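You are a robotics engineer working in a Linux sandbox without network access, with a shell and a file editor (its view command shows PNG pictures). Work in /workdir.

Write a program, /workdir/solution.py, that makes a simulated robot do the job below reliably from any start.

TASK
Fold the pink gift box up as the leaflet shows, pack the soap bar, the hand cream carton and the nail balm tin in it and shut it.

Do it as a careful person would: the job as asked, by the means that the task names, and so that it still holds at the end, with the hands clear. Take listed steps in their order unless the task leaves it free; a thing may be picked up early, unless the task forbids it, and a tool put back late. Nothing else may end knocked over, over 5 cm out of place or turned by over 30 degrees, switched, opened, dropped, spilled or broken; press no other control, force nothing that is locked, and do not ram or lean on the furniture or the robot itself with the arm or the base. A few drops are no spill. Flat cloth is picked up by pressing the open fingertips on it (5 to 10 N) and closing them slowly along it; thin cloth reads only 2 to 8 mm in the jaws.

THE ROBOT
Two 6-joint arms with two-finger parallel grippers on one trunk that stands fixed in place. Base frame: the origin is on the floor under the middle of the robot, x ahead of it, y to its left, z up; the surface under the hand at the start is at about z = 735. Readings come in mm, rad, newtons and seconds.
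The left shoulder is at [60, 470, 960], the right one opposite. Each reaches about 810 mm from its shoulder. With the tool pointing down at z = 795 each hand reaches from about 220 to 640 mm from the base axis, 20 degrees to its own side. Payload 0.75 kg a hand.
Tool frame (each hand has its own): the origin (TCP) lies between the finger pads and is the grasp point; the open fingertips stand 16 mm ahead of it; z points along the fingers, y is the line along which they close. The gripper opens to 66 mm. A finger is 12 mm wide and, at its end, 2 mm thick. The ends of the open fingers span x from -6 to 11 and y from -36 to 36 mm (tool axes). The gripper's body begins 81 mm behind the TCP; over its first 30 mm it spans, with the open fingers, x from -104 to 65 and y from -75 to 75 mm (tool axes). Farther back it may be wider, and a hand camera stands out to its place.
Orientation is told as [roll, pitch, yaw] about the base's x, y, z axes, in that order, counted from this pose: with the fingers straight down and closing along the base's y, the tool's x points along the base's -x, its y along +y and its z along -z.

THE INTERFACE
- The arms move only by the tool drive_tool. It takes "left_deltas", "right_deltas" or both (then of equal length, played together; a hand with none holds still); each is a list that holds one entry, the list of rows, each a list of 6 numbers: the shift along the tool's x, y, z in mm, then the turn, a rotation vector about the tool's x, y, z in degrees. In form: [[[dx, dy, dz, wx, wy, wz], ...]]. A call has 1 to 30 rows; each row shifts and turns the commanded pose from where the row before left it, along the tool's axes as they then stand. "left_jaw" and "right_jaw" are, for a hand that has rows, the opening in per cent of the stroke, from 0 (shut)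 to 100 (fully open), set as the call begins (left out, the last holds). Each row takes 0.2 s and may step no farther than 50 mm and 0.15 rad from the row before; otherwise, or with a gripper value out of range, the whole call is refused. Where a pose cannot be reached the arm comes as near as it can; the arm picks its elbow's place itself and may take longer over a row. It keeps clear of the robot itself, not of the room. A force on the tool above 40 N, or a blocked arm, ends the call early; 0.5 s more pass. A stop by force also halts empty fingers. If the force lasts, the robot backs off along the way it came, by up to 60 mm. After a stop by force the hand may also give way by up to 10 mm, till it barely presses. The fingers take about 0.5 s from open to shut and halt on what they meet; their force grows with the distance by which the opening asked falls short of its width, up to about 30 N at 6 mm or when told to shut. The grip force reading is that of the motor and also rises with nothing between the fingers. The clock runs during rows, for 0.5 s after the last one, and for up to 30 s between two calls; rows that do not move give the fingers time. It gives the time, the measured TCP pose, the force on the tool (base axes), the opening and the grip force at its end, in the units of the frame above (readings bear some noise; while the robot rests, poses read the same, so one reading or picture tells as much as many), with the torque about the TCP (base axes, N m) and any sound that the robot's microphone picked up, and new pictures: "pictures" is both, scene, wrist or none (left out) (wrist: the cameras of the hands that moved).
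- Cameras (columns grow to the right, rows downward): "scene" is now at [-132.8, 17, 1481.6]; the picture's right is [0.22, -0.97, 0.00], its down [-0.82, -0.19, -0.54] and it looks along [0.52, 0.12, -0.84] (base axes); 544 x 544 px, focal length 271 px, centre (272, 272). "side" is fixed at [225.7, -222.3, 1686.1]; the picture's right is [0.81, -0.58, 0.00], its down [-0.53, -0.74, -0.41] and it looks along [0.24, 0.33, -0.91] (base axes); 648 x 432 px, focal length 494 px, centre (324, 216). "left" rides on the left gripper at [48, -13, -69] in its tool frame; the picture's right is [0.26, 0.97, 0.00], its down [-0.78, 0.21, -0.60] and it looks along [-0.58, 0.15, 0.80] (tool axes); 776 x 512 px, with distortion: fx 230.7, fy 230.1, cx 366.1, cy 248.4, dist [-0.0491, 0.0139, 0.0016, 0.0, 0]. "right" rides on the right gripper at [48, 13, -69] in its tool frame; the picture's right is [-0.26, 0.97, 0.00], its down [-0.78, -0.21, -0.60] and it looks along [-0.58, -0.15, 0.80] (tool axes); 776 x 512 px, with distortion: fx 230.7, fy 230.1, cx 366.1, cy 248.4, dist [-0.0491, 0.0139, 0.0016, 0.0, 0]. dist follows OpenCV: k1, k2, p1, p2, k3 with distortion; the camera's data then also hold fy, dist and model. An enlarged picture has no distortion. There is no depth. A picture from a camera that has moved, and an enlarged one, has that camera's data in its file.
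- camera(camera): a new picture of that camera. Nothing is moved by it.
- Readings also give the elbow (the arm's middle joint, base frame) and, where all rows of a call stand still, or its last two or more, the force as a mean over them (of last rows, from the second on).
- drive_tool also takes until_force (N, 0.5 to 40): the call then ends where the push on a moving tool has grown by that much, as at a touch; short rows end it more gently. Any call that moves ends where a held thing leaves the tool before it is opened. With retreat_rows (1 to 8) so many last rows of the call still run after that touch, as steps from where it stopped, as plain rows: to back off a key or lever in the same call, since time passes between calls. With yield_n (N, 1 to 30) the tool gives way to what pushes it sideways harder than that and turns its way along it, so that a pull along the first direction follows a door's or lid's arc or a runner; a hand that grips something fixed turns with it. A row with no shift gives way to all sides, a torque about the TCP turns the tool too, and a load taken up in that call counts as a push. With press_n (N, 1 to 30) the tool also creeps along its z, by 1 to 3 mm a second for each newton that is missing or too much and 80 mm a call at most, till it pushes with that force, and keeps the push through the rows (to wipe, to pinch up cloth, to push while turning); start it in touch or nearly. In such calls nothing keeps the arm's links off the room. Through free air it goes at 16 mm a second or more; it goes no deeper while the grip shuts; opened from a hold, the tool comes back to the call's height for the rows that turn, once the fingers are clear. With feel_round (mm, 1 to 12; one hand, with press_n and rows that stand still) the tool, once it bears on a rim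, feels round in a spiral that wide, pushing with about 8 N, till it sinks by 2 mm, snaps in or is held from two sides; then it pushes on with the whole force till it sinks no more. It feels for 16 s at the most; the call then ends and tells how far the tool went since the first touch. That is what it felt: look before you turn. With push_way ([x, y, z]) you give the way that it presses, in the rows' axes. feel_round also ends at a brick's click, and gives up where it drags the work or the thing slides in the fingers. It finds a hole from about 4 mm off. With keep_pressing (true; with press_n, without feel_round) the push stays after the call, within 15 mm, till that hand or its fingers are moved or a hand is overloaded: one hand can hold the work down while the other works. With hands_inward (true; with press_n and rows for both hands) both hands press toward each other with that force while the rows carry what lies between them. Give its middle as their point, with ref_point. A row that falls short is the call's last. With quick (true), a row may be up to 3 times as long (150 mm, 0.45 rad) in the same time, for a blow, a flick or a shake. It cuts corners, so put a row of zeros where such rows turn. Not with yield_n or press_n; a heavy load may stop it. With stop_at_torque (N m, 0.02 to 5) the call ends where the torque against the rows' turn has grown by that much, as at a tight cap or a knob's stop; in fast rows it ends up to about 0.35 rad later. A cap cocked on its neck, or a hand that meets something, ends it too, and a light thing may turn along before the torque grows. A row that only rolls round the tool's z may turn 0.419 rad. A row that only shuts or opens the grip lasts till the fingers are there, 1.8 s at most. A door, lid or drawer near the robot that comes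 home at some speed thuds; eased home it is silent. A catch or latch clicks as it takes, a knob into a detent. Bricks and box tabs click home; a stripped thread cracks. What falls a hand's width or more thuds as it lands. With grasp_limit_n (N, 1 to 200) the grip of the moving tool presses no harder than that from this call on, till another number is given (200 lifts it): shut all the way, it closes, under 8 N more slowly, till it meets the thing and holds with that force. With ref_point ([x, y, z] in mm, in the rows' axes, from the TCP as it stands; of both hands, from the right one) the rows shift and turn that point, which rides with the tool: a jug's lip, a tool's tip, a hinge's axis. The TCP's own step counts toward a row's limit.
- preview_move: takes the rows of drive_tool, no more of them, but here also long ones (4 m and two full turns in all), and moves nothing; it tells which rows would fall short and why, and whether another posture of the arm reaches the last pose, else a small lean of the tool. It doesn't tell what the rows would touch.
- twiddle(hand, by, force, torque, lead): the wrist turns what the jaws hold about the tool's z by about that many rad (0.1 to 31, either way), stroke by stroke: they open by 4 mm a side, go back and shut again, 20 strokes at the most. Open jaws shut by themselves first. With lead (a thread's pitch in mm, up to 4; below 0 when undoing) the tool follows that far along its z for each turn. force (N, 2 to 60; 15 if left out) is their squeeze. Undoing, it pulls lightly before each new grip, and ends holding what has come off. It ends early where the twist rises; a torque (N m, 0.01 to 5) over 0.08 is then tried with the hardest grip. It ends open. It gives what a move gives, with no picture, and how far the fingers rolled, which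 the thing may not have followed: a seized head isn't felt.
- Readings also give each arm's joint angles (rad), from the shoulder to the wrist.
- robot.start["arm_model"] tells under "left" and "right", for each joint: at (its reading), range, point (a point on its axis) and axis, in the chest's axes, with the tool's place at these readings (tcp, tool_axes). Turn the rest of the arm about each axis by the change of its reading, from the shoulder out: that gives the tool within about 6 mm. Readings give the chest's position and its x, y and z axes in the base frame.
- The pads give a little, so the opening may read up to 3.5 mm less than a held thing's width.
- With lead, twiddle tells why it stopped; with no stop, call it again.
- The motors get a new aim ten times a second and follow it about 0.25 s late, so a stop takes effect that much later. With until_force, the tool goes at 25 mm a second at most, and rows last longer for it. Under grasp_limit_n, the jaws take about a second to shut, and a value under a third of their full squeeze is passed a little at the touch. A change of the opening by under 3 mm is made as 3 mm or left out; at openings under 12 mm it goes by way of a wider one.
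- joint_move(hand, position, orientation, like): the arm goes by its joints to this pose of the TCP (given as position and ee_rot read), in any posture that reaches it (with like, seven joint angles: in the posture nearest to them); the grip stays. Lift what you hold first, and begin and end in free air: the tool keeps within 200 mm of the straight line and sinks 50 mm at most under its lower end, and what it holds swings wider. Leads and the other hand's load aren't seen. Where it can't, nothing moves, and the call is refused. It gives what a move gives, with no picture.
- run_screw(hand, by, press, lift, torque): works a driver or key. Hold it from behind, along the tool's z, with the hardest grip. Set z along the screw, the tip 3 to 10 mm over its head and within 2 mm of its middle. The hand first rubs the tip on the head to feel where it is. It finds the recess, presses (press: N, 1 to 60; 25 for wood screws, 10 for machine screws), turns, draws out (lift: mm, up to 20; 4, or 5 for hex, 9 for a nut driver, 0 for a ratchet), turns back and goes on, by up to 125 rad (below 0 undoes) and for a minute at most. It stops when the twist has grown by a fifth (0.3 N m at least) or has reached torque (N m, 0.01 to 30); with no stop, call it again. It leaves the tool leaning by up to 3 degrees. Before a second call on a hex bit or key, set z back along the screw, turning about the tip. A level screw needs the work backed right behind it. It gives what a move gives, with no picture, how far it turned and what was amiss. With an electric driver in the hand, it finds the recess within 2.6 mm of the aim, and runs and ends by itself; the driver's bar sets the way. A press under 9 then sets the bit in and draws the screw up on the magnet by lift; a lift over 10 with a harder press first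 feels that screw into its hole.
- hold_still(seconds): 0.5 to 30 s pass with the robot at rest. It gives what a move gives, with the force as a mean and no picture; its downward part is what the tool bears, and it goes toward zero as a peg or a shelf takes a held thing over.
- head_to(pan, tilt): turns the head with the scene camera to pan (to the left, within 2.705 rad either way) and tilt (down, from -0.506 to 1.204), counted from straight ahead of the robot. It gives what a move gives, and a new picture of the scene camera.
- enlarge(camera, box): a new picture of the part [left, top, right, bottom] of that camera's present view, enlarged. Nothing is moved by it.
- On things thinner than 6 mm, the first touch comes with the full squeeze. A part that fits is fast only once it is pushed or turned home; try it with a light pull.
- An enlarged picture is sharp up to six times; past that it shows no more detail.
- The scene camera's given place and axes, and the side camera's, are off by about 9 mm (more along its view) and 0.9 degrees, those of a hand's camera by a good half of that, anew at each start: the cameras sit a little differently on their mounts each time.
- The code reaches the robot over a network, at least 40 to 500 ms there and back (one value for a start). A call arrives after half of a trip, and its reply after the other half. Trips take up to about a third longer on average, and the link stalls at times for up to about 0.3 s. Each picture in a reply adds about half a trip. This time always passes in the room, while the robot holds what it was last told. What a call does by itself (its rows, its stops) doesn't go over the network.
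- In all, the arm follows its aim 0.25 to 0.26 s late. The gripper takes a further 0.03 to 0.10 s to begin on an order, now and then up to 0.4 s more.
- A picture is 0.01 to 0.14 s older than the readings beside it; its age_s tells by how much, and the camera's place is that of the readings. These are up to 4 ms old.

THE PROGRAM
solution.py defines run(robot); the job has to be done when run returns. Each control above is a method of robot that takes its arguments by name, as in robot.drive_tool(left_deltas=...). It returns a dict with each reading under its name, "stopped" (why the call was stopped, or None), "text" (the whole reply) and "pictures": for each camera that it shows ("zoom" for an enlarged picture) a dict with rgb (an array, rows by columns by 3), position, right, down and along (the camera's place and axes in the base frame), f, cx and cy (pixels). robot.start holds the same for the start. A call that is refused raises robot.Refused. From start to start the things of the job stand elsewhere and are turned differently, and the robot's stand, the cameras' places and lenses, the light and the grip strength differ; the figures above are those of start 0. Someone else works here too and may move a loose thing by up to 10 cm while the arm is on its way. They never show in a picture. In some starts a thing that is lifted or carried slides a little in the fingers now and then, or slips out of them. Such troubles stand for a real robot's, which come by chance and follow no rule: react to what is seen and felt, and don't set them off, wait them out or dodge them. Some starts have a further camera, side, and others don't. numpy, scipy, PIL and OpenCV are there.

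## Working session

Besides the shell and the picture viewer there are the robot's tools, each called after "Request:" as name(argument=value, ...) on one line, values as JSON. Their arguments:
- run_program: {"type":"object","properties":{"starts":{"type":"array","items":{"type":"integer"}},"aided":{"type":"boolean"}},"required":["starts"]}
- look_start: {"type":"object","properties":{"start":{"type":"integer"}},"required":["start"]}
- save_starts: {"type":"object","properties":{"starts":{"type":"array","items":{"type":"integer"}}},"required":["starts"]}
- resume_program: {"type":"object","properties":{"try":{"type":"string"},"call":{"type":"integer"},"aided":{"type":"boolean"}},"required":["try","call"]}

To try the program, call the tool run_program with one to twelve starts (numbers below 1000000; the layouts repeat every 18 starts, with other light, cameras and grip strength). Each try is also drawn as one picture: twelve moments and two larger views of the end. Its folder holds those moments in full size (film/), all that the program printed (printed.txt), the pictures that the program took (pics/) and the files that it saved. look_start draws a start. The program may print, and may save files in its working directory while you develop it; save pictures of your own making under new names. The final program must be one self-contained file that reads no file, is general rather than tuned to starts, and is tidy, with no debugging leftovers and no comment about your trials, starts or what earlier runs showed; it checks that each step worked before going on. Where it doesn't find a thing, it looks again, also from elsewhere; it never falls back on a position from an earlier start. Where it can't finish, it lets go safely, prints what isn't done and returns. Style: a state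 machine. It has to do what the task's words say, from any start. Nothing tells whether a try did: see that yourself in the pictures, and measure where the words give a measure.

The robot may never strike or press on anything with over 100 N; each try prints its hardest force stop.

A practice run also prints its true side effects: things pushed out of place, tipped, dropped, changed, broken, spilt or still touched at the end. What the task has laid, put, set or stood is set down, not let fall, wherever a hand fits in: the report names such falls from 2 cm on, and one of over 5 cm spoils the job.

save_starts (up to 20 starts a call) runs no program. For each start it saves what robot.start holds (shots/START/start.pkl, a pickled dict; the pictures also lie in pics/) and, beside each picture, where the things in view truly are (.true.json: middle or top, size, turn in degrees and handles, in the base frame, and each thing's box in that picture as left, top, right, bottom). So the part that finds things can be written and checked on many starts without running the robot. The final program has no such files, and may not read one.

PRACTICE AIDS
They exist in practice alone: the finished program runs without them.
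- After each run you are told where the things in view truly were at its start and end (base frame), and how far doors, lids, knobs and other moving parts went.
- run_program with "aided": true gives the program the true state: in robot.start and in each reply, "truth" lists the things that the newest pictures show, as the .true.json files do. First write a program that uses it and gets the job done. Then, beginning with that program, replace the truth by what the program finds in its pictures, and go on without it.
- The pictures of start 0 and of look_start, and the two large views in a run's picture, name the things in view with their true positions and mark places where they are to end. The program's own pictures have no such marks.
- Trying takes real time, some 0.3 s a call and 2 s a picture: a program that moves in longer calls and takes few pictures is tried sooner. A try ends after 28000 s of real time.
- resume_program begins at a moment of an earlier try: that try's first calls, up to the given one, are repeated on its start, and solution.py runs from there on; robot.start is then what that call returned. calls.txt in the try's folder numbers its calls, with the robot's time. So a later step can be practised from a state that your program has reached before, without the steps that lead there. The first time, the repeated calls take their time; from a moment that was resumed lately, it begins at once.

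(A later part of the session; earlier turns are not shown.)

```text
truly, at the end (base frame, mm): pink gift box middle [342.0, 10.0, 736.0], turned -44.0 degrees; soap bar middle [317.0, 38.0, 747.0], turned 136.0 degrees; pink gift box inside top [342.0, 11.0, 737.0], turned -44.0 degrees; hand cream carton middle [352.0, 4.0, 747.0], turned -133.0 degrees; nail balm tin middle [384.0, -21.0, 746.0], turned 57.0 degrees; gift goods tray middle [426.0, -262.0, 739.0], turned 116.0 degrees; pink gift box left back ear middle [340.0, 92.0, 762.0], turned to 89.5 degrees (shut 90.0, open 0.0); pink gift box right front ear middle [342.0, -71.0, 762.0], turned to 89.6 degrees (shut 90.0, open 0.0); pink gift box left lid wing middle [285.0, 68.0, 768.0], turned to 94.1 degrees (shut 90.0, open 0.0); pink gift box left side middle [280.0, 70.0, 762.0], turned to 90.1 degrees (shut 90.0, open 0.0); pink gift box wall top middle [302.0, -31.0, 788.0], turned to 87.4 degrees (shut 90.0, open 0.0); pink gift box right side middle [403.0, -50.0, 762.0], turned to 89.8 degrees (shut 90.0, open 0.0); pink gift box back wall middle [384.0, 54.0, 762.0], turned to 87.7 degrees (shut 90.0, open 0.0); pink gift box right lid wing middle [401.0, -44.0, 769.0], turned to 98.3 degrees (shut 90.0, open 0.0)
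truly, parts that move: pink gift box back wall turns from 90 (shut) to 0 (open) degrees: -0 at the start, -7.2 to 90.5 on the way, 87.7 at the end; pink gift box right side turns from 90 (shut) to 0 (open) degrees: -0 at the start, -0 to 148.8 on the way, 89.8 at the end; pink gift box right back ear turns from 90 (shut) to 0 (open) degrees: 0 at the start, -27.3 to 148.3 on the way, 89.5 at the end; pink gift box left side turns from 90 (shut) to 0 (open) degrees: -0 at the start, -0 to 148.2 on the way, 90.1 at the end; pink gift box left back ear turns from 90 (shut) to 0 (open) degrees: 0 at the start, -25.8 to 147.4 on the way, 89.5 at the end; pink gift box front wall turns from 90 (shut) to 0 (open) degrees: -0 at the start, -0 to 90.5 on the way, 89.5 at the end; pink gift box lid turns from 90 (shut) to 0 (open) degrees: -0 at the start, -0.3 to 92.7 on the way, 92.6 at the end; pink gift box wall top turns from 90 (shut) to 0 (open) degrees: -0 at the start, -0 to 102.8 on the way, 87.4 at the end

start 75: the program ran to its end; ended at 2125 s after 1002 calls; force stops 1, the hardest at 40 N; side effects: none; picture: runs/070_start75/film.png
truly, at the start (base frame, mm): pink gift box middle [337.0, 20.0, 736.0], turned -51.0 degrees; soap bar middle [641.0, -215.0, 749.0], turned 122.0 degrees; pink gift box inside top [338.0, 20.0, 737.0], turned -51.0 degrees; hand cream carton middle [562.0, -156.0, 749.0], turned -156.0 degrees; nail balm tin middle [561.0, -255.0, 748.0], turned 116.0 degrees; pink gift box back wall middle [404.0, 73.0, 736.0], turned to -0.0 degrees (shut 90.0, open 0.0); pink gift box left side middle [267.0, 107.0, 736.0], turned to -0.0 degrees (shut 90.0, open 0.0); pink gift box front wall middle [270.0, -34.0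, 736.0], turned to -0.0 degrees (shut 90.0, open 0.0); pink gift box left back ear middle [334.0, 160.0, 736.0], turned to 0.0 degrees (shut 90.0, open 0.0); pink gift box right side middle [407.0, -68.0, 736.0], turned to -0.0 degrees (shut 90.0, open 0.0); pink gift box right front ear middle [340.0, -122.0, 736.0], turned to -0.0 degrees (shut 90.0, open 0.0); pink gift box right back ear middle [473.0, -14.0, 736.0], turned to 0.0 degrees (shut 90.0, open 0.0); pink gift box wall top middle [248.0, -52.0, 736.0], turned to -0.0 degrees (shut 90.0, open 0.0); pink gift box lid middle [468.0, 124.0, 736.0], turned to -0.0 degrees (shut 90.0, open 0.0); pink gift box left front ear middle [200.0, 53.0, 736.0], turned to -0.0 degrees (shut 90.0, open 0.0); pink gift box inner wall middle [226.0, -69.0, 736.0], turned to -0.0 degrees (shut 90.0, open 0.0)
truly, at the end (base frame, mm): pink gift box middle [340.0, 8.0, 736.0], turned -45.0 degrees; soap bar middle [311.0, 38.0, 747.0], turned -44.0 degrees; pink gift box inside top [341.0, 9.0, 737.0], turned -45.0 degrees; hand cream carton middle [349.0, 1.0, 747.0], turned -134.0 degrees; nail balm tin middle [378.0, -27.0, 746.0], turned 159.0 degrees; gift box leaflet middle [677.0, 320.0, 868.0], turned -53.0 degrees; pink gift box left back ear middle [339.0, 90.0, 762.0], turned to 89.5 degrees (shut 90.0, open 0.0); pink gift box right front ear middle [340.0, -73.0, 762.0], turned to 89.6 degrees (shut 90.0, open 0.0); gift goods tray middle [585.0, -202.0, 739.0], turned 116.0 degrees; pink gift box left lid wing middle [284.0, 66.0, 768.0], turned to 94.6 degrees (shut 90.0, open 0.0); pink gift box left side middle [279.0, 68.0, 762.0], turned to 89.4 degrees (shut 90.0, open 0.0); pink gift box wall top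 middle [300.0, -33.0, 788.0], turned to 87.8 degrees (shut 90.0, open 0.0); pink gift box right side middle [402.0, -53.0, 762.0], turned to 89.4 degrees (shut 90.0, open 0.0); pink gift box right lid wing middle [399.0, -47.0, 768.0], turned to 95.4 degrees (shut 90.0, open 0.0); pink gift box back wall middle [383.0, 51.0, 762.0], turned to 87.7 degrees (shut 90.0, open 0.0)
truly, parts that move: pink gift box back wall turns from 90 (shut) to 0 (open) degrees: -0 at the start, -3.9 to 90.5 on the way, 87.7 at the end; pink gift box left side turns from 90 (shut) to 0 (open) degrees: -0 at the start, -0 to 143.4 on the way, 89.4 at the end; pink gift box front wall turns from 90 (shut) to 0 (open) degrees: -0 at the start, -1.4 to 90.6 on the way, 89.5 at the end; pink gift box left back ear turns from 90 (shut) to 0 (open) degrees: 0 at the start, -8.1 to 147.7 on the way, 89.5 at the end; pink gift box right side turns from 90 (shut) to 0 (open) degrees: -0 at the start, -0 to 145.9 on the way, 89.4 at the end; pink gift box right front ear turns from 90 (shut) to 0 (open) degrees: -0 at the start, -13.1 to 147 on the way, 89.6 at the end; pink gift box right back ear turns from 90 (shut) to 0 (open) degrees: 0 at the start, -13.3 to 147.4 on the way, 89.5 at the end; pink gift box wall top turns from 90 (shut) to 0 (open) degrees: -0 at the start, -0.2 to 103 on the way, 87.8 at the end

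start 76: the program ran to its end; ended at 1951 s after 993 calls; force stops 0; side effects: none; picture: runs/070_start76/film.png
truly, at the start (base frame, mm): pink gift box middle [326.0, 68.0, 736.0], turned -54.0 degrees; soap bar middle [514.0, -47.0, 750.0], turned -150.0 degrees; pink gift box inside top [327.0, 68.0, 737.0], turned -54.0 degrees; hand cream carton middle [452.0, -125.0, 750.0], turned -68.0 degrees; nail balm tin middle [551.0, -129.0, 749.0], turned -156.0 degrees; pink gift box right front ear middle [321.0, -74.0, 736.0], turned to 0.1 degrees (shut 90.0, open 0.0); gift goods tray middle [500.0, -103.0, 741.0], turned -156.0 degrees; pink gift box right side middle [391.0, -24.0, 736.0], turned to -0.1 degrees (shut 90.0, open 0.0); pink gift box front wall middle [256.0, 17.0, 736.0], turned to -0.0 degrees (shut 90.0, open 0.0); pink gift box wall top middle [233.0, 1.0, 736.0], turned to 0.0 degrees (shut 90.0, open 0.0); pink gift box left side middle [261.0, 159.0, 736.0], turned to 0.0 degrees (shut 90.0, open 0.0); pink gift box left front ear middle [191.0, 108.0, 736.0], turned to 0.0 degrees (shut 90.0, open 0.0); pink gift box inner wall middle [211.0, -15.0, 736.0], turned to 0.0 degrees (shut 90.0, open 0.0); pink gift box back wall middle [396.0, 117.0, 736.0], turned to -0.0 degrees (shut 90.0, open 0.0); pink gift box right back ear middle [460.0, 26.0, 736.0], turned to 0.0 degrees (shut 90.0, open 0.0); pink gift box left back ear middle [330.0, 208.0, 736.0], turned to 0.0 degrees (shut 90.0, open 0.0)
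truly, at the end (base frame, mm): pink gift box middle [335.0, 72.0, 736.0], turned -44.0 degrees; soap bar middle [309.0, 101.0, 747.0], turned -45.0 degrees; pink gift box inside top [336.0, 73.0, 737.0], turned -44.0 degrees; hand cream carton middle [345.0, 68.0, 747.0], turned 45.0 degrees; nail balm tin middle [372.0, 34.0, 746.0], turned -61.0 degrees; pink gift box left back ear middle [334.0, 154.0, 762.0], turned to 89.5 degrees (shut 90.0, open 0.0); pink gift box left lid wing middle [279.0, 131.0, 768.0], turned to 95.5 degrees (shut 90.0, open 0.0); pink gift box left side middle [274.0, 133.0, 762.0], turned to 90.2 degrees (shut 90.0, open 0.0); gift box leaflet middle [669.0, 375.0, 868.0], turned -61.0 degrees; pink gift box back wall middle [378.0, 116.0, 762.0], turned to 87.7 degrees (shut 90.0, open 0.0); pink gift box lid middle [339.0, 76.0, 788.0], turned to 92.5 degrees (shut 90.0, open 0.0); pink gift box left front ear middle [255.0, 71.0, 762.0], turned to 89.6 degrees (shut 90.0, open 0.0); pink gift box right back ear middle [417.0, 73.0, 762.0], turned to 89.5 degrees (shut 90.0, open 0.0); pink gift box wall top middle [295.0, 31.0, 788.0], turned to 95.1 degrees (shut 90.0, open 0.0); gift goods tray middle [502.0, -104.0, 739.0], turned -154.0 degrees; pink gift box lid flap middle [299.0, 36.0, 766.0], turned to 87.3 degrees (shut 90.0, open 0.0)
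truly, parts that move: pink gift box right front ear turns from 90 (shut) to 0 (open) degrees: 0.1 at the start, -14.3 to 147.5 on the way, 89.6 at the end; pink gift box right side turns from 90 (shut) to 0 (open) degrees: -0.1 at the start, -0.1 to 147.8 on the way, 90.1 at the end; pink gift box front wall turns from 90 (shut) to 0 (open) degrees: -0 at the start, -0.6 to 90 on the way, 89.5 at the end; pink gift box wall top turns from 90 (shut) to 0 (open) degrees: 0 at the start, -0.2 to 101.2 on the way, 95.1 at the end; pink gift box left side turns from 90 (shut) to 0 (open) degrees: 0 at the start, 0 to 148.2 on the way, 90.2 at the end; pink gift box left front ear turns from 90 (shut) to 0 (open) degrees: 0 at the start, -25.9 to 146.9 on the way, 89.6 at the end; pink gift box inner wall turns from 90 (shut) to 0 (open) degrees: 0 at the start, 0 to 96.2 on the way, 84.1 at the end; pink gift box back wall turns from 90 (shut) to 0 (open) degrees: -0 at the start, -3.5 to 90.5 on the way, 87.7 at the end

start 77: the program ran to its end; ended at 1319 s after 572 calls; force stops 1, the hardest at 40 N; side effects: none; picture: runs/070_start77/film.png
truly, at the start (base frame, mm): pink gift box middle [344.0, 34.0, 736.0], turned -71.0 degrees; soap bar middle [568.0, -235.0, 749.0], turned 152.0 degrees; pink gift box inside top [345.0, 34.0, 737.0], turned -71.0 degrees; hand cream carton middle [470.0, -223.0, 749.0], turned -126.0 degrees; nail balm tin middle [517.0, -309.0, 748.0], turned 146.0 degrees; pink gift box back wall middle [425.0, 62.0, 736.0], turned to -0.0 degrees (shut 90.0, open 0.0); pink gift box front wall middle [263.0, 6.0, 736.0], turned to -0.0 degrees (shut 90.0, open 0.0); pink gift box left side middle [307.0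, 140.0, 736.0], turned to -0.0 degrees (shut 90.0, open 0.0); pink gift box left back ear middle [387.0, 167.0, 736.0], turned to 0.0 degrees (shut 90.0, open 0.0); pink gift box wall top middle [236.0, -4.0, 736.0], turned to -0.0 degrees (shut 90.0, open 0.0); pink gift box right side middle [380.0, -72.0, 736.0], turned to -0.0 degrees (shut 90.0, open 0.0); pink gift box left front ear middle [225.0, 111.0, 736.0], turned to -0.0 degrees (shut 90.0, open 0.0); pink gift box right back ear middle [460.0, -44.0, 736.0], turned to 0.0 degrees (shut 90.0, open 0.0); pink gift box inner wall middle [209.0, -13.0, 736.0], turned to -0.0 degrees (shut 90.0, open 0.0); pink gift box right front ear middle [298.0, -100.0, 736.0], turned to -0.0 degrees (shut 90.0, open 0.0); pink gift box lid middle [502.0, 89.0, 736.0], turned to -0.0 degrees (shut 90.0, open 0.0)
truly, at the end (base frame, mm): pink gift box middle [368.0, 51.0, 736.0], turned -59.0 degrees; soap bar middle [568.0, -235.0, 749.0], turned 152.0 degrees; pink gift box inside top [369.0, 52.0, 737.0], turned -59.0 degrees; hand cream carton middle [470.0, -223.0, 749.0], turned -126.0 degrees; nail balm tin middle [517.0, -309.0, 748.0], turned 146.0 degrees; pink gift box left lid wing middle [443.0, 210.0, 808.0], turned to 35.0 degrees (shut 90.0, open 0.0); gift goods tray middle [513.0, -252.0, 739.0], turned 146.0 degrees; pink gift box left side middle [324.0, 125.0, 762.0], turned to 89.9 degrees (shut 90.0, open 0.0); pink gift box left back ear middle [389.0, 131.0, 762.0], turned to 86.8 degrees (shut 90.0, open 0.0); pink gift box lid flap middle [552.0, 159.0, 841.0], turned to 0.2 degrees (shut 90.0, open 0.0); pink gift box lid middle [496.0, 127.0, 797.0], turned to -0.4 degrees (shut 90.0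, open 0.0); pink gift box left front ear middle [290.0, 71.0, 762.0], turned to 89.6 degrees (shut 90.0, open 0.0); pink gift box back wall middle [438.0, 92.0, 751.0], turned to 34.5 degrees (shut 90.0, open 0.0)
truly, parts that move: pink gift box back wall turns from 90 (shut) to 0 (open) degrees: -0 at the start, -5 to 85 on the way, 34.5 at the end; pink gift box front wall turns from 90 (shut) to 0 (open) degrees: -0 at the start, -0 to 90.1 on the way, 89.5 at the end; pink gift box left side turns from 90 (shut) to 0 (open) degrees: -0 at the start, -0 to 146.4 on the way, 89.9 at the end; pink gift box left back ear turns from 90 (shut) to 0 (open) degrees: 0 at the start, -17.4 to 147.6 on the way, 86.8 at the end; pink gift box wall top turns from 90 (shut) to 0 (open) degrees: -0 at the start, -0 to 101.2 on the way, 88.2 at the end; pink gift box right side turns from 90 (shut) to 0 (open) degrees: -0 at the start, -0 to 149.7 on the way, 89.9 at the end; pink gift box left front ear turns from 90 (shut) to 0 (open) degrees: -0 at the start, -17.4 to 148.9 on the way, 89.6 at the end; pink gift box right back ear turns from 90 (shut) to 0 (open) degrees: 0 at the start, -27.7 to 148.3 on the way, 86.7 at the end

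start 78: the program ran to its end; ended at 2028 s after 954 calls; force stops 0; side effects: none; picture: runs/070_start78/film.png
truly, at the start (base frame, mm): pink gift box middle [333.0, 71.0, 736.0], turned -55.0 degrees; soap bar middle [610.0, -45.0, 749.0], turned -149.0 degrees; pink gift box inside top [334.0, 72.0, 737.0], turned -55.0 degrees; hand cream carton middle [549.0, -123.0, 749.0], turned -67.0 degrees; nail balm tin middle [648.0, -127.0, 748.0], turned -155.0 degrees; pink gift box right front ear middle [327.0, -70.0, 736.0], turned to -0.0 degrees (shut 90.0, open 0.0); pink gift box left side middle [269.0, 163.0, 736.0], turned to -0.0 degrees (shut 90.0, open 0.0); pink gift box right side middle [398.0, -21.0, 736.0], turned to -0.0 degrees (shut 90.0, open 0.0); pink gift box left back ear middle [339.0, 211.0, 736.0], turned to 0.0 degrees (shut 90.0, open 0.0); pink gift box back wall middle [404.0, 120.0, 736.0], turned to -0.0 degrees (shut 90.0, open 0.0); pink gift box inner wall middle [217.0, -11.0, 736.0], turned to -0.0 degrees (shut 90.0, open 0.0); pink gift box wall top middle [240.0, 5.0, 736.0], turned to -0.0 degrees (shut 90.0, open 0.0); pink gift box front wall middle [263.0, 22.0, 736.0], turned to -0.0 degrees (shut 90.0, open 0.0); pink gift box left front ear middle [199.0, 113.0, 736.0], turned to -0.0 degrees (shut 90.0, open 0.0); pink gift box left lid wing middle [415.0, 252.0, 736.0], turned to 0.0 degrees (shut 90.0, open 0.0); pink gift box lid middle [471.0, 167.0, 736.0], turned to -0.0 degrees (shut 90.0, open 0.0)
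truly, at the end (base frame, mm): pink gift box middle [314.0, 73.0, 736.0], turned -43.0 degrees; soap bar middle [288.0, 98.0, 747.0], turned -43.0 degrees; pink gift box inside top [315.0, 74.0, 737.0], turned -43.0 degrees; hand cream carton middle [326.0, 70.0, 747.0], turned 48.0 degrees; nail balm tin middle [352.0, 37.0, 746.0], turned -53.0 degrees; pink gift box left back ear middle [310.0, 155.0, 762.0], turned to 89.5 degrees (shut 90.0, open 0.0); pink gift box left lid wing middle [257.0, 129.0, 768.0], turned to 96.0 degrees (shut 90.0, open 0.0); pink gift box left side middle [251.0, 131.0, 762.0], turned to 89.9 degrees (shut 90.0, open 0.0); pink gift box back wall middle [355.0, 118.0, 762.0], turned to 87.8 degrees (shut 90.0, open 0.0); pink gift box lid middle [318.0, 77.0, 787.0], turned to 93.4 degrees (shut 90.0, open 0.0); pink gift box right back ear middle [396.0, 76.0, 762.0], turned to 89.5 degrees (shut 90.0, open 0.0); gift box leaflet middle [711.0, 312.0, 868.0], turned -50.0 degrees; pink gift box left front ear middle [233.0, 69.0, 762.0], turned to 89.6 degrees (shut 90.0, open 0.0); pink gift box wall top middle [275.0, 31.0, 788.0], turned to 87.3 degrees (shut 90.0, open 0.0)
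truly, parts that move: pink gift box right front ear turns from 90 (shut) to 0 (open) degrees: -0 at the start, -19.8 to 147.2 on the way, 89.6 at the end; pink gift box left side turns from 90 (shut) to 0 (open) degrees: -0 at the start, -0 to 149.5 on the way, 89.9 at the end; pink gift box right side turns from 90 (shut) to 0 (open) degrees: -0 at the start, -0 to 148.6 on the way, 89.8 at the end; pink gift box left back ear turns from 90 (shut) to 0 (open) degrees: 0 at the start, -27.7 to 147.6 on the way, 89.5 at the end; pink gift box back wall turns from 90 (shut) to 0 (open) degrees: -0 at the start, -1.4 to 90.5 on the way, 87.8 at the end; pink gift box inner wall turns from 90 (shut) to 0 (open) degrees: -0 at the start, -0 to 106.7 on the way, 91.9 at the end; pink gift box wall top turns from 90 (shut) to 0 (open) degrees: -0 at the start, -0.2 to 100.6 on the way, 87.3 at the end; pink gift box front wall turns from 90 (shut) to 0 (open) degrees: -0 at the start, -0.3 to 90.4 on the way, 89.5 at the end

start 79: the program ran to its end; ended at 1116 s after 830 calls; force stops 0; side effects: none; picture: runs/070_start79/film.png
truly, at the start (base frame, mm): pink gift box middle [329.0, 217.0, 736.0], turned -31.0 degrees; soap bar middle [606.0, 38.0, 749.0], turned 174.0 degrees; pink gift box inside top [330.0, 219.0, 737.0], turned -31.0 degrees; hand cream carton middle [510.0, 13.0, 749.0], turned -104.0 degrees; nail balm tin middle [587.0, -50.0, 748.0], turned 168.0 degrees; pink gift box back wall middle [373.0, 291.0, 736.0], turned to -0.0 degrees (shut 90.0, open 0.0); pink gift box right back ear middle [469.0, 234.0, 736.0], turned to 0.0 degrees (shut 90.0, open 0.0); pink gift box lid middle [415.0, 362.0, 736.0], turned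 to -0.0 degrees (shut 90.0, open 0.0); pink gift box right side middle [426.0, 160.0, 736.0], turned to -0.0 degrees (shut 90.0, open 0.0); pink gift box right front ear middle [381.0, 86.0, 736.0], turned to -0.0 degrees (shut 90.0, open 0.0); pink gift box right lid wing middle [504.0, 313.0, 736.0], turned to 0.0 degrees (shut 90.0, open 0.0); pink gift box left back ear middle [276.0, 348.0, 736.0], turned to 0.0 degrees (shut 90.0, open 0.0); pink gift box left side middle [233.0, 275.0, 736.0], turned to -0.0 degrees (shut 90.0, open 0.0); pink gift box front wall middle [285.0, 144.0, 736.0], turned to -0.0 degrees (shut 90.0, open 0.0); pink gift box inner wall middle [257.0, 95.0, 736.0], turned to -0.0 degrees (shut 90.0, open 0.0); pink gift box left lid wing middle [329.0, 417.0, 736.0], turned to 0.0 degrees (shut 90.0, open 0.0)
truly, at the end (base frame, mm): pink gift box middle [315.0, 42.0, 736.0], turned -12.0 degrees; soap bar middle [606.0, 38.0, 749.0], turned 174.0 degrees; pink gift box inside top [315.0, 43.0, 737.0], turned -12.0 degrees; hand cream carton middle [510.0, 13.0, 749.0], turned -104.0 degrees; nail balm tin middle [587.0, -50.0, 748.0], turned 168.0 degrees; pink gift box lid flap middle [366.0, 281.0, 757.0], turned to 0.9 degrees (shut 90.0, open 0.0); pink gift box left lid wing middle [251.0, 230.0, 749.0], turned to 1.4 degrees (shut 90.0, open 0.0); pink gift box lid middle [350.0, 205.0, 748.0], turned to -1.0 degrees (shut 90.0, open 0.0); pink gift box right lid wing middle [450.0, 187.0, 749.0], turned to 0.0 degrees (shut 90.0, open 0.0); gift box leaflet middle [680.0, 427.0, 868.0], turned -53.0 degrees; pink gift box left back ear middle [268.0, 112.0, 764.0], turned to 86.3 degrees (shut 90.0, open 0.0); pink gift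 box back wall middle [333.0, 125.0, 739.0], turned to 7.1 degrees (shut 90.0, open 0.0); pink gift box inner wall middle [287.0, -89.0, 772.0], turned to 0.9 degrees (shut 90.0, open 0.0); pink gift box right back ear middle [388.0, 86.0, 765.0], turned to 87.4 degrees (shut 90.0, open 0.0); pink gift box wall top middle [292.0, -65.0, 759.0], turned to 0.9 degrees (shut 90.0, open 0.0); pink gift box left side middle [229.0, 60.0, 762.0], turned to 85.8 degrees (shut 90.0, open 0.0)
truly, parts that move: pink gift box back wall turns from 90 (shut) to 0 (open) degrees: -0 at the start, -1 to 29.2 on the way, 7.1 at the end; pink gift box right back ear turns from 90 (shut) to 0 (open) degrees: 0 at the start, -5.8 to 148.4 on the way, 87.4 at the end; pink gift box lid turns from 90 (shut) to 0 (open) degrees: -0 at the start, -1 to 0.1 on the way, -1 at the end; pink gift box right side turns from 90 (shut) to 0 (open) degrees: -0 at the start, -0 to 140.4 on the way, 82.2 at the end; pink gift box right front ear turns from 90 (shut) to 0 (open) degrees: -0 at the start, -5.7 to 147 on the way, 85.7 at the end; pink gift box right lid wing turns from 90 (shut) to 0 (open) degrees: 0 at the start, 0 to 0.1 on the way, 0 at the end; pink gift box left back ear turns from 90 (shut) to 0 (open) degrees: 0 at the start, -26.7 to 147.4 on the way, 86.3 at the end; pink gift box left side turns from 90 (shut) to 0 (open) degrees: -0 at the start, -0 to 148.5 on the way, 85.8 at the end

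start 80: the program ran to its end; ended at 2016 s after 958 calls; force stops 1, the hardest at 40 N; side effects: none; picture: runs/070_start80/film.png
truly, at the start (base frame, mm): pink gift box middle [326.0, 228.0, 736.0], turned -55.0 degrees; soap bar middle [534.0, 81.0, 750.0], turned -170.0 degrees; pink gift box inside top [327.0, 228.0, 737.0], turned -55.0 degrees; hand cream carton middle [449.0, 29.0, 750.0], turned -88.0 degrees; nail balm tin middle [540.0, -9.0, 749.0], turned -176.0 degrees; pink gift box back wall middle [397.0, 276.0, 736.0], turned to 0.0 degrees (shut 90.0, open 0.0); pink gift box left back ear middle [333.0, 368.0, 736.0], turned to 0.0 degrees (shut 90.0, open 0.0); pink gift box lid middle [464.0, 323.0, 736.0], turned to 0.0 degrees (shut 90.0, open 0.0); pink gift box left side middle [263.0, 320.0, 736.0], turned to 0.0 degrees (shut 90.0, open 0.0); pink gift box left lid wing middle [409.0, 408.0, 736.0], turned to 0.0 degrees (shut 90.0, open 0.0); pink gift box right front ear middle [319.0, 86.0, 736.0], turned to 0.0 degrees (shut 90.0, open 0.0); pink gift box right back ear middle [460.0, 184.0, 736.0], turned to 0.0 degrees (shut 90.0, open 0.0); gift goods tray middle [501.0, 33.0, 740.0], turned -176.0 degrees; pink gift box front wall middle [256.0, 179.0, 736.0], turned to 0.0 degrees (shut 90.0, open 0.0); pink gift box lid flap middle [528.0, 367.0, 736.0], turned to -0.0 degrees (shut 90.0, open 0.0); pink gift box right side middle [390.0, 135.0, 736.0], turned to -0.1 degrees (shut 90.0, open 0.0)
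truly, at the end (base frame, mm): pink gift box middle [336.0, 203.0, 736.0], turned -43.0 degrees; soap bar middle [308.0, 233.0, 747.0], turned -43.0 degrees; pink gift box inside top [337.0, 203.0, 737.0], turned -43.0 degrees; hand cream carton middle [346.0, 198.0, 747.0], turned -133.0 degrees; nail balm tin middle [374.0, 169.0, 746.0], turned -10.0 degrees; pink gift box left back ear middle [333.0, 284.0, 762.0], turned to 89.5 degrees (shut 90.0, open 0.0); pink gift box left lid wing middle [279.0, 260.0, 768.0], turned to 93.1 degrees (shut 90.0, open 0.0); pink gift box left side middle [274.0, 262.0, 762.0], turned to 89.4 degrees (shut 90.0, open 0.0); pink gift box back wall middle [378.0, 247.0, 762.0], turned to 87.7 degrees (shut 90.0, open 0.0); pink gift box lid middle [340.0, 207.0, 788.0], turned to 92.5 degrees (shut 90.0, open 0.0); gift box leaflet middle [585.0, 525.0, 868.0], turned -39.0 degrees; pink gift box left front ear middle [255.0, 200.0, 762.0], turned to 89.6 degrees (shut 90.0, open 0.0); pink gift box right back ear middle [418.0, 204.0, 762.0], turned to 89.5 degrees (shut 90.0, open 0.0); pink gift box wall top middle [297.0, 161.0, 788.0], turned to 88.1 degrees (shut 90.0, open 0.0); pink gift box lid flap middle [301.0, 165.0, 766.0], turned to 87.4 degrees (shut 90.0, open 0.0); pink gift box inner wall middle [299.0, 163.0, 763.0], turned to 91.1 degrees (shut 90.0, open 0.0)
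truly, parts that move: pink gift box back wall turns from 90 (shut) to 0 (open) degrees: 0 at the start, -1.6 to 90.5 on the way, 87.7 at the end; pink gift box left back ear turns from 90 (shut) to 0 (open) degrees: 0 at the start, -13.1 to 148.1 on the way, 89.5 at the end; pink gift box lid turns from 90 (shut) to 0 (open) degrees: 0 at the start, -0.1 to 92.7 on the way, 92.5 at the end; pink gift box left side turns from 90 (shut) to 0 (open) degrees: 0 at the start, 0 to 145.6 on the way, 89.4 at the end; pink gift box left lid wing turns from 90 (shut) to 0 (open) degrees: 0 at the start, 0 to 156.1 on the way, 93.1 at the end; pink gift box right front ear turns from 90 (shut) to 0 (open) degrees: 0 at the start, -6 to 147.4 on the way, 89.6 at the end; pink gift box right back ear turns from 90 (shut) to 0 (open) degrees: 0 at the start, -6.1 to 148.3 on the way, 89.5 at the end; pink gift box front wall turns from 90 (shut) to 0 (open) degrees: 0 at the start, -2.6 to 90.7 on the way, 89.5 at the end
```

```bash
cd /workdir; grep -HE "TROUBLE|FORCE|HALT|GIVING|Error|jammed" runs/070_start*/out.txt | cut -c15-170 | awk '{k=substr($0,1,2); c[k]++; if(c[k]<=9) print}'; echo; sed -n '/shut the lid costs/,$p' runs/070_start73/out.txt | cut -c1-170 | head -40
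```

```text
67/out.txt:HALT 132 stopped in row 10 (left hand): the held thing left the tool; the commanded pose is now the measured one []
67/out.txt:TROUBLE 395 the box is no longer where it was
67/out.txt:TROUBLE 1073 the soap bar is no longer where it was
70/out.txt:FORCE 157 left [-3.8  5.4 33.4]
70/out.txt:HALT 498 stopped in row 5 (right hand): the held thing left the tool; the commanded pose is now the measured one []
70/out.txt:FORCE 713 left [-12.8   4.5  29.8]
71/out.txt:FORCE 159 left [-3.1  5.4 31.8]
71/out.txt:HALT 485 stopped in row 5 (right hand): the held thing left the tool; the commanded pose is now the measured one []
71/out.txt:FORCE 602 left [-6.7  4.8 31.7]
71/out.txt:TROUBLE 1006 the nail balm tin is nowhere to be seen
71/out.txt:TROUBLE 1094 the nail balm tin is nowhere to be seen
72/out.txt:HALT 411 stopped in row 5 (right hand): the held thing left the tool; the commanded pose is now the measured one []
72/out.txt:FORCE 515 left [-11.6   8.3  28.7]
72/out.txt:HALT 753 stopped in row 2 (left hand): the held thing left the tool; the commanded pose is now the measured one []
73/out.txt:FORCE 167 right [-2.7 -5.1 32.6]
73/out.txt:HALT 242 stopped in row 5 (right hand): the held thing left the tool; the commanded pose is now the measured one []
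73/out.txt:HALT 452 stopped in row 3 (right hand): the held thing left the tool; the commanded pose is now the measured one []
73/out.txt:FORCE 543 left [-15.7   9.8  31.1]
73/out.txt:FORCE 578 left [-14.9   9.2  29.6]
73/out.txt:FORCE 612 left [-14.    7.7  28.2]
73/out.txt:FORCE 619 left [-14.2   8.7  27.7]
73/out.txt:TROUBLE 1119 no hand can shut the lid
73/out.txt:TROUBLE 1120 no hand can shut the lid
74/out.txt:HALT 343 stopped in row 9 (left hand): the held thing left the tool; the commanded pose is now the measured one []
74/out.txt:HALT 413 stopped in row 3 (right hand): the held thing left the tool; the commanded pose is now the measured one []
74/out.txt:FORCE 512 left [-15.3  13.1  31.5]
74/out.txt:FORCE 540 left [-12.9  10.9  28.9]
74/out.txt:FORCE 547 left [-13.7  11.8  30. ]
74/out.txt:FORCE 701 left [-8.   6.8 31.2]
75/out.txt:HALT 105 stopped in row 4 (right hand): the force on the tool passed its limit at 40 N (the readings are from after the stop); the commanded pose
75/out.txt:TROUBLE 105 the right hand was stopped: stopped in row 4 (right hand): the force on the tool passed its limit at 40 N (the readings are from afte
75/out.txt:FORCE 511 left [-12.9   9.5  29. ]
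75/out.txt:FORCE 519 left [-13.5  10.4  30.9]
75/out.txt:FORCE 825 left [-7.5 10.  29.6]
76/out.txt:HALT 471 stopped in row 1 (right hand): the held thing left the tool; the commanded pose is now the measured one []
76/out.txt:TROUBLE 906 the nail balm tin is no longer where it was
77/out.txt:HALT 178 stopped in row 5 (right hand): the force on the tool passed its limit at 40 N (the readings are from after the stop); the commanded pose
77/out.txt:TROUBLE 178 the right hand was stopped: stopped in row 5 (right hand): the force on the tool passed its limit at 40 N (the readings are from afte
77/out.txt:HALT 405 stopped in row 5 (right hand): the held thing left the tool; the commanded pose is now the measured one []
77/out.txt:HALT 436 stopped in row 1 (right hand): the held thing left the tool; the commanded pose is now the measured one []
77/out.txt:TROUBLE 508 the left hand can't reach [482. 210. 747.]
77/out.txt:FORCE 529 left [-12.4   7.2  30. ]
77/out.txt:TROUBLE 542 the left hand can't reach [484. 206. 746.]
77/out.txt:TROUBLE 557 the left hand can't reach [485. 208. 746.]
77/out.txt:TROUBLE 566 the box can't be made out
78/out.txt:HALT 409 stopped in row 5 (right hand): the held thing left the tool; the commanded pose is now the measured one []
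78/out.txt:FORCE 500 left [-10.8   9.   29. ]
78/out.txt:FORCE 537 left [-11.9  10.   29.9]
79/out.txt:FORCE 350 left [-7.7  8.1 30.7]
79/out.txt:FORCE 366 left [-8.3  7.4 31.4]
79/out.txt:TROUBLE 710 the box can't be made out
79/out.txt:TROUBLE 740 the box can't be made out
79/out.txt:TROUBLE 770 the box can't be made out
79/out.txt:TROUBLE 800 the box can't be made out
79/out.txt:TROUBLE 830 the box can't be made out
79/out.txt:GIVING UP in fold_front_wall
80/out.txt:FORCE 83 left [-6.7  6.  31.7]
80/out.txt:HALT 90 stopped in row 4 (left hand): the held thing left the tool; the commanded pose is now the measured one []
80/out.txt:FORCE 102 left [-2.4  4.3 31.8]
80/out.txt:HALT 209 stopped in row 3 (left hand): the force on the tool passed its limit at 40 N (the readings are from after the stop); the commanded pose 
80/out.txt:TROUBLE 209 the left hand was stopped: stopped in row 3 (left hand): the force on the tool passed its limit at 40 N (the readings are from after 
80/out.txt:HALT 452 stopped in row 5 (right hand): the held thing left the tool; the commanded pose is now the measured one []
80/out.txt:HALT 484 stopped in row 4 (right hand): the held thing left the tool; the commanded pose is now the measured one []

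shut the lid costs 7.1
station [387. 108. -44.] 0.1 3.9 0.0 1664
   1033 t=2158 cpu=129 move the box left 0.0 {} [-86   0  37] [0. 0.]
  -> moved [ 1.7 -1.2 -0.1] 0.86  | err [1.1 1.2 0.2] 
     scene hand 0.71 in box [11.4  4.5 89.7] err [ 1.8  0.6 -0.5] -0.4 0
     scene soap 0.95 in box [-42.7   3.4  -1.1] err [ 2.2  0.4 -0.5] -0.2 0
search nail balm tin [420.  70.   0.] 0.28
     scene nail 0.42 in box [ 53.8   3.8 166.2] err [ 6.8 -1.4 -0.5] 0 0
shut the lid costs 4.0
   1046 t=2186 cpu=131 shut the lid left 1.0 {} [  0 217  72] [ 0.  -0.3]
   1046 t=2186 cpu=131 tuck the flap in right 2.0 {} [ 20 -87  68] [0.  0.4]
   1046 t=2186 cpu=131 hold the box down right 2.2 {} [ 75 -40  60] [-0.8  0.4]
     ajar bac=90 lid=54 fla=66 lw=95 rw=97 [-0.7 -1.2 -0.1] [ 74.4 -39.5  54.2]
     ready bac=90 lid=56 fla=66 lw=95 rw=96 [-0.5 -2.5 -0. ] [ 21.1 -88.3  66.8]
     in bac=87 lid=56 fla=91 lw=95 rw=96 [ 0.2 -2.4 -0.3] [ 19.9 -53.1  65.3]
     off bac=90 lid=70 fla=2 lw=95 rw=96 [ 0.4 -3.4  0.4] [ 19.5 -92.7  96.2]
  -> moved [ 1.5 -0.4  0.8] 0.84 bac=82 lid=51 fla=24 | err [1.5 3.  0.3] fla=4 lbe=-4
shut the lid costs 1.1
   1089 t=2290 cpu=139 shut the lid left 0.5 {} [ 0 47 89] [ 0.  -0.6]
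   1089 t=2290 cpu=139 tuck the flap in right 0.8 {} [  0 -67 131] [0.  0.4]
     ajar bac=85 lid=68 fla=20 lw=95 rw=96 [-1.3 -3.2 -0.2] [ 316.3 -421.8  257.3]
     ready bac=86 lid=68 fla=20 lw=95 rw=96 [-1.4 -3.2 -0.2] [  0.2 -65.4 135.5]
     in bac=87 lid=85 fla=37 lw=95 rw=96 [-1.7  8.2 -0.5] [  0.4 -54.8  62.5]
     off bac=87 lid=85 fla=33 lw=95 rw=96 [-1.9  8.3 -0.5] [ -1.2 -97.1  91.1]
  -> moved [-2.  10.9 -0.3] 0.85 lid=57 fla=151 lw=99 | err [1.  2.9 0.1] fla=164 lbe=-4 lw=5
shut the lid costs inf
TROUBLE 1119 no hand can shut the lid
  -> moved [-0.   0.5  0.1] 0.76  | err [1.  3.4 0.2] fla=164 lbe=-4 lw=3
shut the lid costs inf
TROUBLE 1120 no hand can shut the lid
  -> moved [-0.  -0.1 -0. ] 0.76  | err [1.  3.3 0.2] fla=164 lbe=-4 lw=3
shut the lid costs inf
TROUBLE 1121 no hand can shut the lid
  -> moved [-0.   0.1  0. ] 0.75  | err [1.  3.4 0.2] fla=164 lbe=-4 lw=3
shut the lid costs inf
TROUBLE 1122 no hand can shut the lid
GIVING UP in shut_lid
```

```bash
cd /workdir && for s in 67 70 71 72 74 75 76 78 80; do echo $s $(grep -E "tuck the flap" runs/070_start$s/out.txt | cut -d' ' -f11-) $(grep -E "shut the lid [lr]" runs/070_start$s/out.txt | cut -d' ' -f10-); grep -E "^     (in|off) " runs/070_start$s/out.txt; done
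```

```text
67 right 2.3 {} [ 20 -89 67] [0. 0.3] left 1.1 {} [ 0 239 72] [0. 0.]
     in bac=90 lid=57 fla=107 lw=96 rw=96 [-0.1 -3.   0.2] [ 19.5 -53.5  66. ]
     off bac=90 lid=73 fla=100 lw=96 rw=96 [-0.1 -3.2  0.2] [ 21.3 -91.7  91.5]
70 right 0.6 {} [ 0 -90 69] [0. 0.3] left 0.8 {} [ 0 218 72] [ 0. -0.3]
     in bac=90 lid=52 fla=108 lw=97 rw=94 [-1.3 -3.3  0.2] [ -1.6 -51.5  68. ]
     off bac=90 lid=72 fla=100 lw=97 rw=94 [-0.7 -3.7  0.2] [  2.4 -93.6  94.4]
71 right 1.3 {} [ 20 -89 67] [0. 0.3] left 0.8 {} [ 0 215 75] [ 0. -0.3]
     in bac=90 lid=53 fla=110 lw=97 rw=94 [ 0.3 -3.7  0.4] [ 19.4 -50.3  69.2]
     off bac=89 lid=75 fla=99 lw=97 rw=94 [ 0.  -3.8  1. ] [ 24.3 -93.3  94.1]
72 right 1.2 {} [ 20 -89 67] [0. 0.3] left 1.3 {} [ 0 209 73] [ 0. -0.3]
     in bac=90 lid=57 fla=112 lw=92 rw=96 [-0.8 -3.4  0.2] [ 20.2 -51.8  67.1]
     off bac=90 lid=76 fla=99 lw=93 rw=96 [-0.7 -3.3  0.3] [ 18.1 -92.1  93.2]
74 right 1.3 {} [ 0 -89 67] [0. 0.3] left 1.3 {} [ 0 210 72] [ 0. -0.3]
     in bac=90 lid=62 fla=122 lw=94 rw=98 [-4.9 -7.  -2.8] [ -1.1 -52.3  66.3]
     off bac=90 lid=78 fla=98 lw=94 rw=98 [-2.7 -4.8 -0.6] [ -0.1 -95.1  89.3]
75 right 1.2 {} [ 0 -91 70] [0. 0.3] left 1.0 {} [ 0 221 67] [ 0. -0.3]
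     in bac=90 lid=54 fla=114 lw=93 rw=95 [-2.6 -8.5 -1.9] [ -0.4 -53.2  67. ]
     off bac=90 lid=73 fla=100 lw=95 rw=95 [-1.1 -6.6 -0.3] [ -1.8 -95.6  90.8]
76 right 0.7 {} [ 0 -90 68] [0. 0.3] left 1.4 {} [ 0 210 72] [ 0. -0.3]
     in bac=90 lid=54 fla=108 lw=95 rw=95 [-0.4 -3.3  0.3] [ -1.8 -51.3  68.5]
     off bac=90 lid=76 fla=100 lw=96 rw=95 [-0.4 -3.3  0.2] [  3.  -93.1  92.3]
78 right 3.3 {} [ 20 -91 70] [0. 0.3] left 0.9 {} [ 0 218 72] [ 0. -0.3]
     in bac=90 lid=60 fla=108 lw=96 rw=97 [-0.1 -2.3  0.1] [ 21.2 -53.9  65.8]
     off bac=88 lid=80 fla=96 lw=96 rw=97 [-0.5 -1.7  0.1] [ 20.3 -94.3  89.4]
80 right 4.7 {} [ 20 -86 68] [0. 0.6] left 1.4 {} [ 0 211 71] [ 0. -0.3]
     in bac=89 lid=55 fla=104 lw=93 rw=96 [-0.2 -4.2 -0.4] [ 20.  -53.2  63.2]
     off bac=90 lid=76 fla=99 lw=93 rw=96 [ 0.4 -3.7  0.2] [ 16.5 -92.2 104.5]
```

```bash
cd /workdir && sed -n '/fold the back wall costs/,$p' runs/070_start77/out.txt | cut -c1-150 | head -48; echo =====; sed -n '/raise the front wall costs/,$p' runs/070_start79/out.txt | cut -c1-170 | head -24
```

```text
fold the back wall costs 10.0
station [339.  44. -60.] 0.0 3.0 0.0 1664
station [363.  44. -60.] 0.1 2.1 0.0 1664
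   458 t=1050 cpu=71 move the box left 0.0 {} [-86   0  37] [0. 0.]
  -> moved [0.4 0.1 0.6] 0.76  | err [0.9 1.  0.1] 
fold the back wall costs 2.0
   468 t=1078 cpu=73 fold the back wall left 2.0 {} [-86   0  37] [0.  0.5]
  -> moved [-1.2 -2.9  0.2] 0.93 flo=41 bac=41 lbe=81 | err [ 0.7  0.3 -0. ] lbe=-6
fold the left wing costs 3.8
   482 t=1121 cpu=75 fold the left wing left 3.8 {'along': 0, 'pitch': -12, 'flip': 1} [-101  190    5] [-0.   0.2]
level -2.0 0.1
stroke 12.1 0 56.1 52.1
stroke 12.1 20.6 51.7 39.8
TROUBLE 508 the left hand can't reach [482. 210. 747.]
  -> moved [-0.1 -0.4  0.1] 0.90 lw=5 | err [0.9 0.2 0.1] lbe=-6
fold the left wing costs 3.7
   513 t=1186 cpu=78 fold the left wing left 3.7 {'along': 0, 'pitch': -12, 'flip': 1} [-101  190    5] [-0.   0.2]
level -1.5 0.1
stroke 15.2 5.3 58.6 59.1
FORCE 529 left [-12.4   7.2  30. ]
stroke 15.2 25.4 53.0 54.6
stroke 15.2 34 49.1 38.6
TROUBLE 542 the left hand can't reach [484. 206. 746.]
  -> moved [-3.3  0.5 -1.1] 0.87 lw=35 | err [ 0.1  0.  -0.2] lbe=-6
fold the left wing costs 3.6
   547 t=1263 cpu=80 fold the left wing left 3.6 {'along': 0, 'pitch': -12, 'flip': 1} [-101  190    5] [-0.   0.2]
stroke 13.9 35.5 47.1 38.6
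TROUBLE 557 the left hand can't reach [485. 208. 746.]
  -> moved [ -6.2 -19.2  -4.8] 0.29 flo=32 bac=32 lbe=73 lw=50 | err [ -6.5 -29.6  -5.1] flo=32 lbe=-14 lw=15
  -> moved [-1.   5.  -2.4] 0.32 flo=35 bac=35 lw=43 | err [ -7.3 -16.2  -5.7] flo=35 lbe=-7 lw=8
  -> moved [ 4.7 -4.9  4. ] 0.31 flo=33 bac=33 lbe=78 lw=48 | err [ -4.4 -25.9  -1.9] flo=33 lbe=-9 lw=13
TROUBLE 566 the box can't be made out
  -> moved [ -6.4 -13.6  -4.8] 0.31 flo=33 bac=33 lbe=78 lw=48 | err [ -6.6 -24.   -5. ] flo=33 lbe=-9 lw=13
  -> moved [ 1.7 -1.6  0.5] 0.32 flo=33 bac=33 lw=49 rbe=84 | err [ -5.9 -22.3  -3.8] flo=33 lbe=-6 lw=14
  -> moved [ 4.9 -4.5  4.1] 0.32 flo=33 bac=33 lw=48 | err [ -4.2 -25.7  -1.8] flo=33 lbe=-8 lw=13
TROUBLE 572 the box can't be made out
GIVING UP in fold_wings_and_flap
=====
raise the front wall costs 3.6
   633 t=925 cpu=61 raise the front wall left 3.6 {} [90  0 37] [-0.1 -0.8]
  -> moved [ 0.7 -1.6  0.4] 0.67 fro=26 lfe=84 | err [ 1.2  1.9 -0.5] bac=-8
search tray [ 124. -330.   90.] 0.11
bend the front wall's top costs inf
station [339.  76.   4.] 1.4 7.4 0.1 1664
station [315.  76.   4.] 1.4 6.1 0.0 1664
station [339.  76.  20.] 1.7 4.0 0.0 1664
station [315.  44. -12.] 1.8 2.7 0.3 1664
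   663 t=976 cpu=77 move the box left 0.3 {} [90  0 37] [-0.1 -0.3]
    hover 557 0.67 [ 0.1 -0.1  0. ] err [ 1.3  1.9 -0.5]
  -> moved [ 3.3 -1.9  0. ] 0.59 rfe=89 | err [ 1.3  2.3 -0.2] bac=-7
  -> moved [0.3 0.2 0.1] 0.59  | err [ 1.3  2.3 -0.2] bac=-7
  -> moved [0.3 0.3 0.2] 0.58  | err [ 1.3  2.3 -0.2] bac=-7
TROUBLE 710 the box can't be made out
  -> moved [ 3.3 -1.9  0. ] 0.59 rfe=89 | err [ 1.3  2.3 -0.2] bac=-7
  -> moved [0.3 0.2 0.1] 0.59  | err [ 1.3  2.3 -0.2] bac=-7
  -> moved [0.3 0.2 0.2] 0.59  | err [ 1.3  2.2 -0.2] bac=-7
TROUBLE 740 the box can't be made out
  -> moved [ 3.3 -2.   0. ] 0.58 rfe=89 | err [ 1.2  2.2 -0.2] bac=-7
  -> moved [0.4 0.2 0.1] 0.58  | err [ 1.3  2.2 -0.2] bac=-7
  -> moved [0.3 0.3 0.2] 0.60  | err [ 1.2  2.2 -0.2] bac=-7
TROUBLE 770 the box can't be made out
  -> moved [ 3.3 -1.9  0. ] 0.59 rfe=89 | err [ 1.3  2.3 -0.2] bac=-7
```

```bash
cd /workdir && grep -nE "moved|t=" runs/070_start79/out.txt | cut -c1-150 | sed -n 8,26p; ls runs/070_start79/*.pkl | sed 's/.*\///' | tr '\n' ' ' | cut -c1-900; sed -n '/def solve/,/def aims/p' src/b_arm.py | head -50
```

```text
64:   296 t=435 cpu=35 move the box left 0.0 {} [91  0 36] [-0.1  0. ]
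65:  -> moved [ 0.2 -1.6  0.4] 0.87  | err [ 0.2  0.  -0.1] 
68:   319 t=463 cpu=37 fold the left left 0.6 {'along': 0, 'pitch': 0, 'flip': 1} [-110    0    4] [-0.  0.]
77:  -> moved [ 3.9 -3.6 -1.7] 0.78 lef=52 | err [-0.2  0.2 -0.1] 
81:   391 t=577 cpu=39 fold the left left 0.3 {'along': 0, 'pitch': 0, 'flip': 1} [-91   0   4] [-0.  0.]
83:  -> moved [4.6 0.3 0. ] 0.87 lef=87 lfe=-8 lbe=-10 | err [0.2 0.1 0. ] 
87:   440 t=633 cpu=43 fold the left back ear left 0.6 {} [-94  93  36] [ 0.1 -0.2]
88:   440 t=633 cpu=43 hold the box down right 0.1 {} [  63 -149    7] [-0.1  0.2]
90:  -> moved [ 0.2  0.5 -0.1] 0.80 lbe=86 | err [0.7 0.1 0.1] 
94:   482 t=693 cpu=47 fold the right back ear left 1.6 {} [92 94 36] [-0.1  0. ]
95:   482 t=693 cpu=47 hold the box down right 0.1 {} [  70 -146    8] [0.  0.3]
96:  -> moved [ 0.5 -0.8 -0. ] 0.79 rbe=85 | err [ 0.2 -0.4 -0.1] 
101:   525 t=758 cpu=52 move the box left 0.1 {} [91  0 36] [-0.1  0. ]
102:  -> moved [0.7 0.2 0.2] 0.80 lfe=-11 | err [1.5 0.5 0. ] 
106:   554 t=791 cpu=55 fold the right front ear left 1.2 {} [ 91 -94  36] [-0.1  0. ]
107:   554 t=791 cpu=55 hold the box down right 1.8 {} [ -69 -146   10] [-0.3  0.5]
109:  -> moved [ 1.4  1.3 -0.3] 0.79 rfe=88 | err [1.7 1.  0.1] rig=3
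112:   595 t=861 cpu=58 fold the left front ear left 1.4 {} [-96 -93  36] [0.1 0. ]
113:   595 t=861 cpu=58 hold the box down right 1.3 {} [  64 -149    9] [-0.3  0.5]
ck_fold_ears_440.pkl ck_fold_ears_482.pkl ck_fold_ears_525.pkl ck_fold_ears_554.pkl ck_fold_ears_595.pkl ck_fold_ears_633.pkl ck_fold_front_wall_633.pkl ck_fold_front_wall_663.pkl ck_fold_side_walls_170.pkl ck_fold_side_walls_252.pkl ck_fold_side_walls_296.pkl ck_fold_side_walls_319.pkl ck_fold_side_walls_391.pkl ck_fold_side_walls_440.pkl ck_fold_side_walls_81.pkl gift_0170.pkl gift_0252.pkl gift_0391.pkl gift_0440.pkl gift_0482.pkl gift_0525.pkl gift_0554.pkl hover_0088.pkl hover_0176.pkl hover_0258.pkl hover_0302.pkl hover_0325.pkl hover_0397.pkl hover_0446.pkl hover_0455.pkl hover_0488.pkl hover_0497.pkl hover_0531.pkl hover_0560.pkl hover_0570.pkl hover_0601.pkl hover_0610.pkl hover_0639.pkl hover_0669.pkl look_0081.pkl look_0160.pkl look_0242.pkl look_0291.pkl look_0314.pkl look_0381.pkl look_0430.pkl look_0472.pkl look_0515.pkl look_0544.pkl look_0590.pkl look_0628.pkl look_0658.p
    def solve(self, goal, q, true=True):
        """Joint readings for a pose, and by how many mm they miss it."""
        weights = vec(1, 1, 1, 200, 200, 200)
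        q = np.array(q, float)
        for _ in range(40):
            pose, J = self.jacobian(q)
            miss = (self.true_pose(q) if true else pose).twist_to(goal) * weights
            if np.abs(miss).max() < 0.03:
                break
            J = J * weights[:, None]
            step = np.linalg.solve(J.T @ J + 4 * np.eye(6), J.T @ miss)
            q = np.clip(q + step * min(1, 0.4 / np.abs(step).max()), self.limits[:, 0], self.limits[:, 1])
        return q, np.linalg.norm(miss)

    def postures(self, p, R):
        """Closed form for many true poses: readings for both bends of the wrist, the wrist's distance, the elbow."""
        upper, fore = self.pivots[2] - self.pivots[1], self.pivots[4] - self.pivots[2]
        a, b = np.linalg.norm(upper), np.linalg.norm(fore)
        ahead0 = unit((upper + fore) * (1, 1, 0))
        bearing0 = np.arctan2(ahead0[1], ahead0[0])
        upper0, fore0 = np.arctan2(upper[2], upper @ ahead0), np.arctan2(fore[2], fore @ ahead0)
        stand = rot(self.errors[9:12])
        R = stand.T @ R
        d = (p - self.pivots[1] - self.errors[6:9]) @ stand - np.linalg.norm(self.tool.p - self.pivots[4]) * R[..., 2]
        span = np.linalg.norm(d, axis=-1)
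        bearing, rise = np.arctan2(d[..., 1], d[..., 0]), np.arcsin(d[..., 2] / span)
        upper = rise + np.arccos(np.clip((a * a + span ** 2 - b * b) / (2 * a * span), -1, 1))
        fore = rise - np.arccos(np.clip((b * b + span ** 2 - a * a) / (2 * b * span), -1, 1))

        def forearm(bearing, rise):
            ahead = np.stack([np.cos(bearing) * np.cos(rise), np.sin(bearing) * np.cos(rise), np.sin(rise)], -1)
            left = np.stack([-np.sin(bearing), np.cos(bearing), 0 * bearing], -1)
            return np.stack([ahead, left, np.cross(ahead, left)], -2)
        straight = forearm(bearing0, fore0) @ self.frames(np.r_[self.zero[:3], 0, 0, 0])[0].R
        M = forearm(bearing, fore) @ R @ straight.T
        q = np.stack([self.zero[0] - self.sign * (bearing - bearing0), self.zero[1] - (upper - upper0),
                      self.zero[2] - (fore - upper) + (fore0 - upper0),
                      -self.sign * np.arctan2(M[..., 1, 0], -M[..., 2, 0]), np.arccos(np.clip(M[..., 0, 0], -1, 1)),
                      -self.sign * np.arctan2(M[..., 0, 1], M[..., 0, 2])], -1)
        q = np.stack([q, q * vec(1, 1, 1, 1, -1, 1) + vec(0, 0, 0, np.pi, 0, np.pi)]) - self.errors[:6]
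        elbow = self.pivots[1] + a * forearm(bearing, upper)[..., 0, :]
        return (q + np.pi) % (2 * np.pi) - np.pi, span, elbow

    def aims(self, path, pushes):
```

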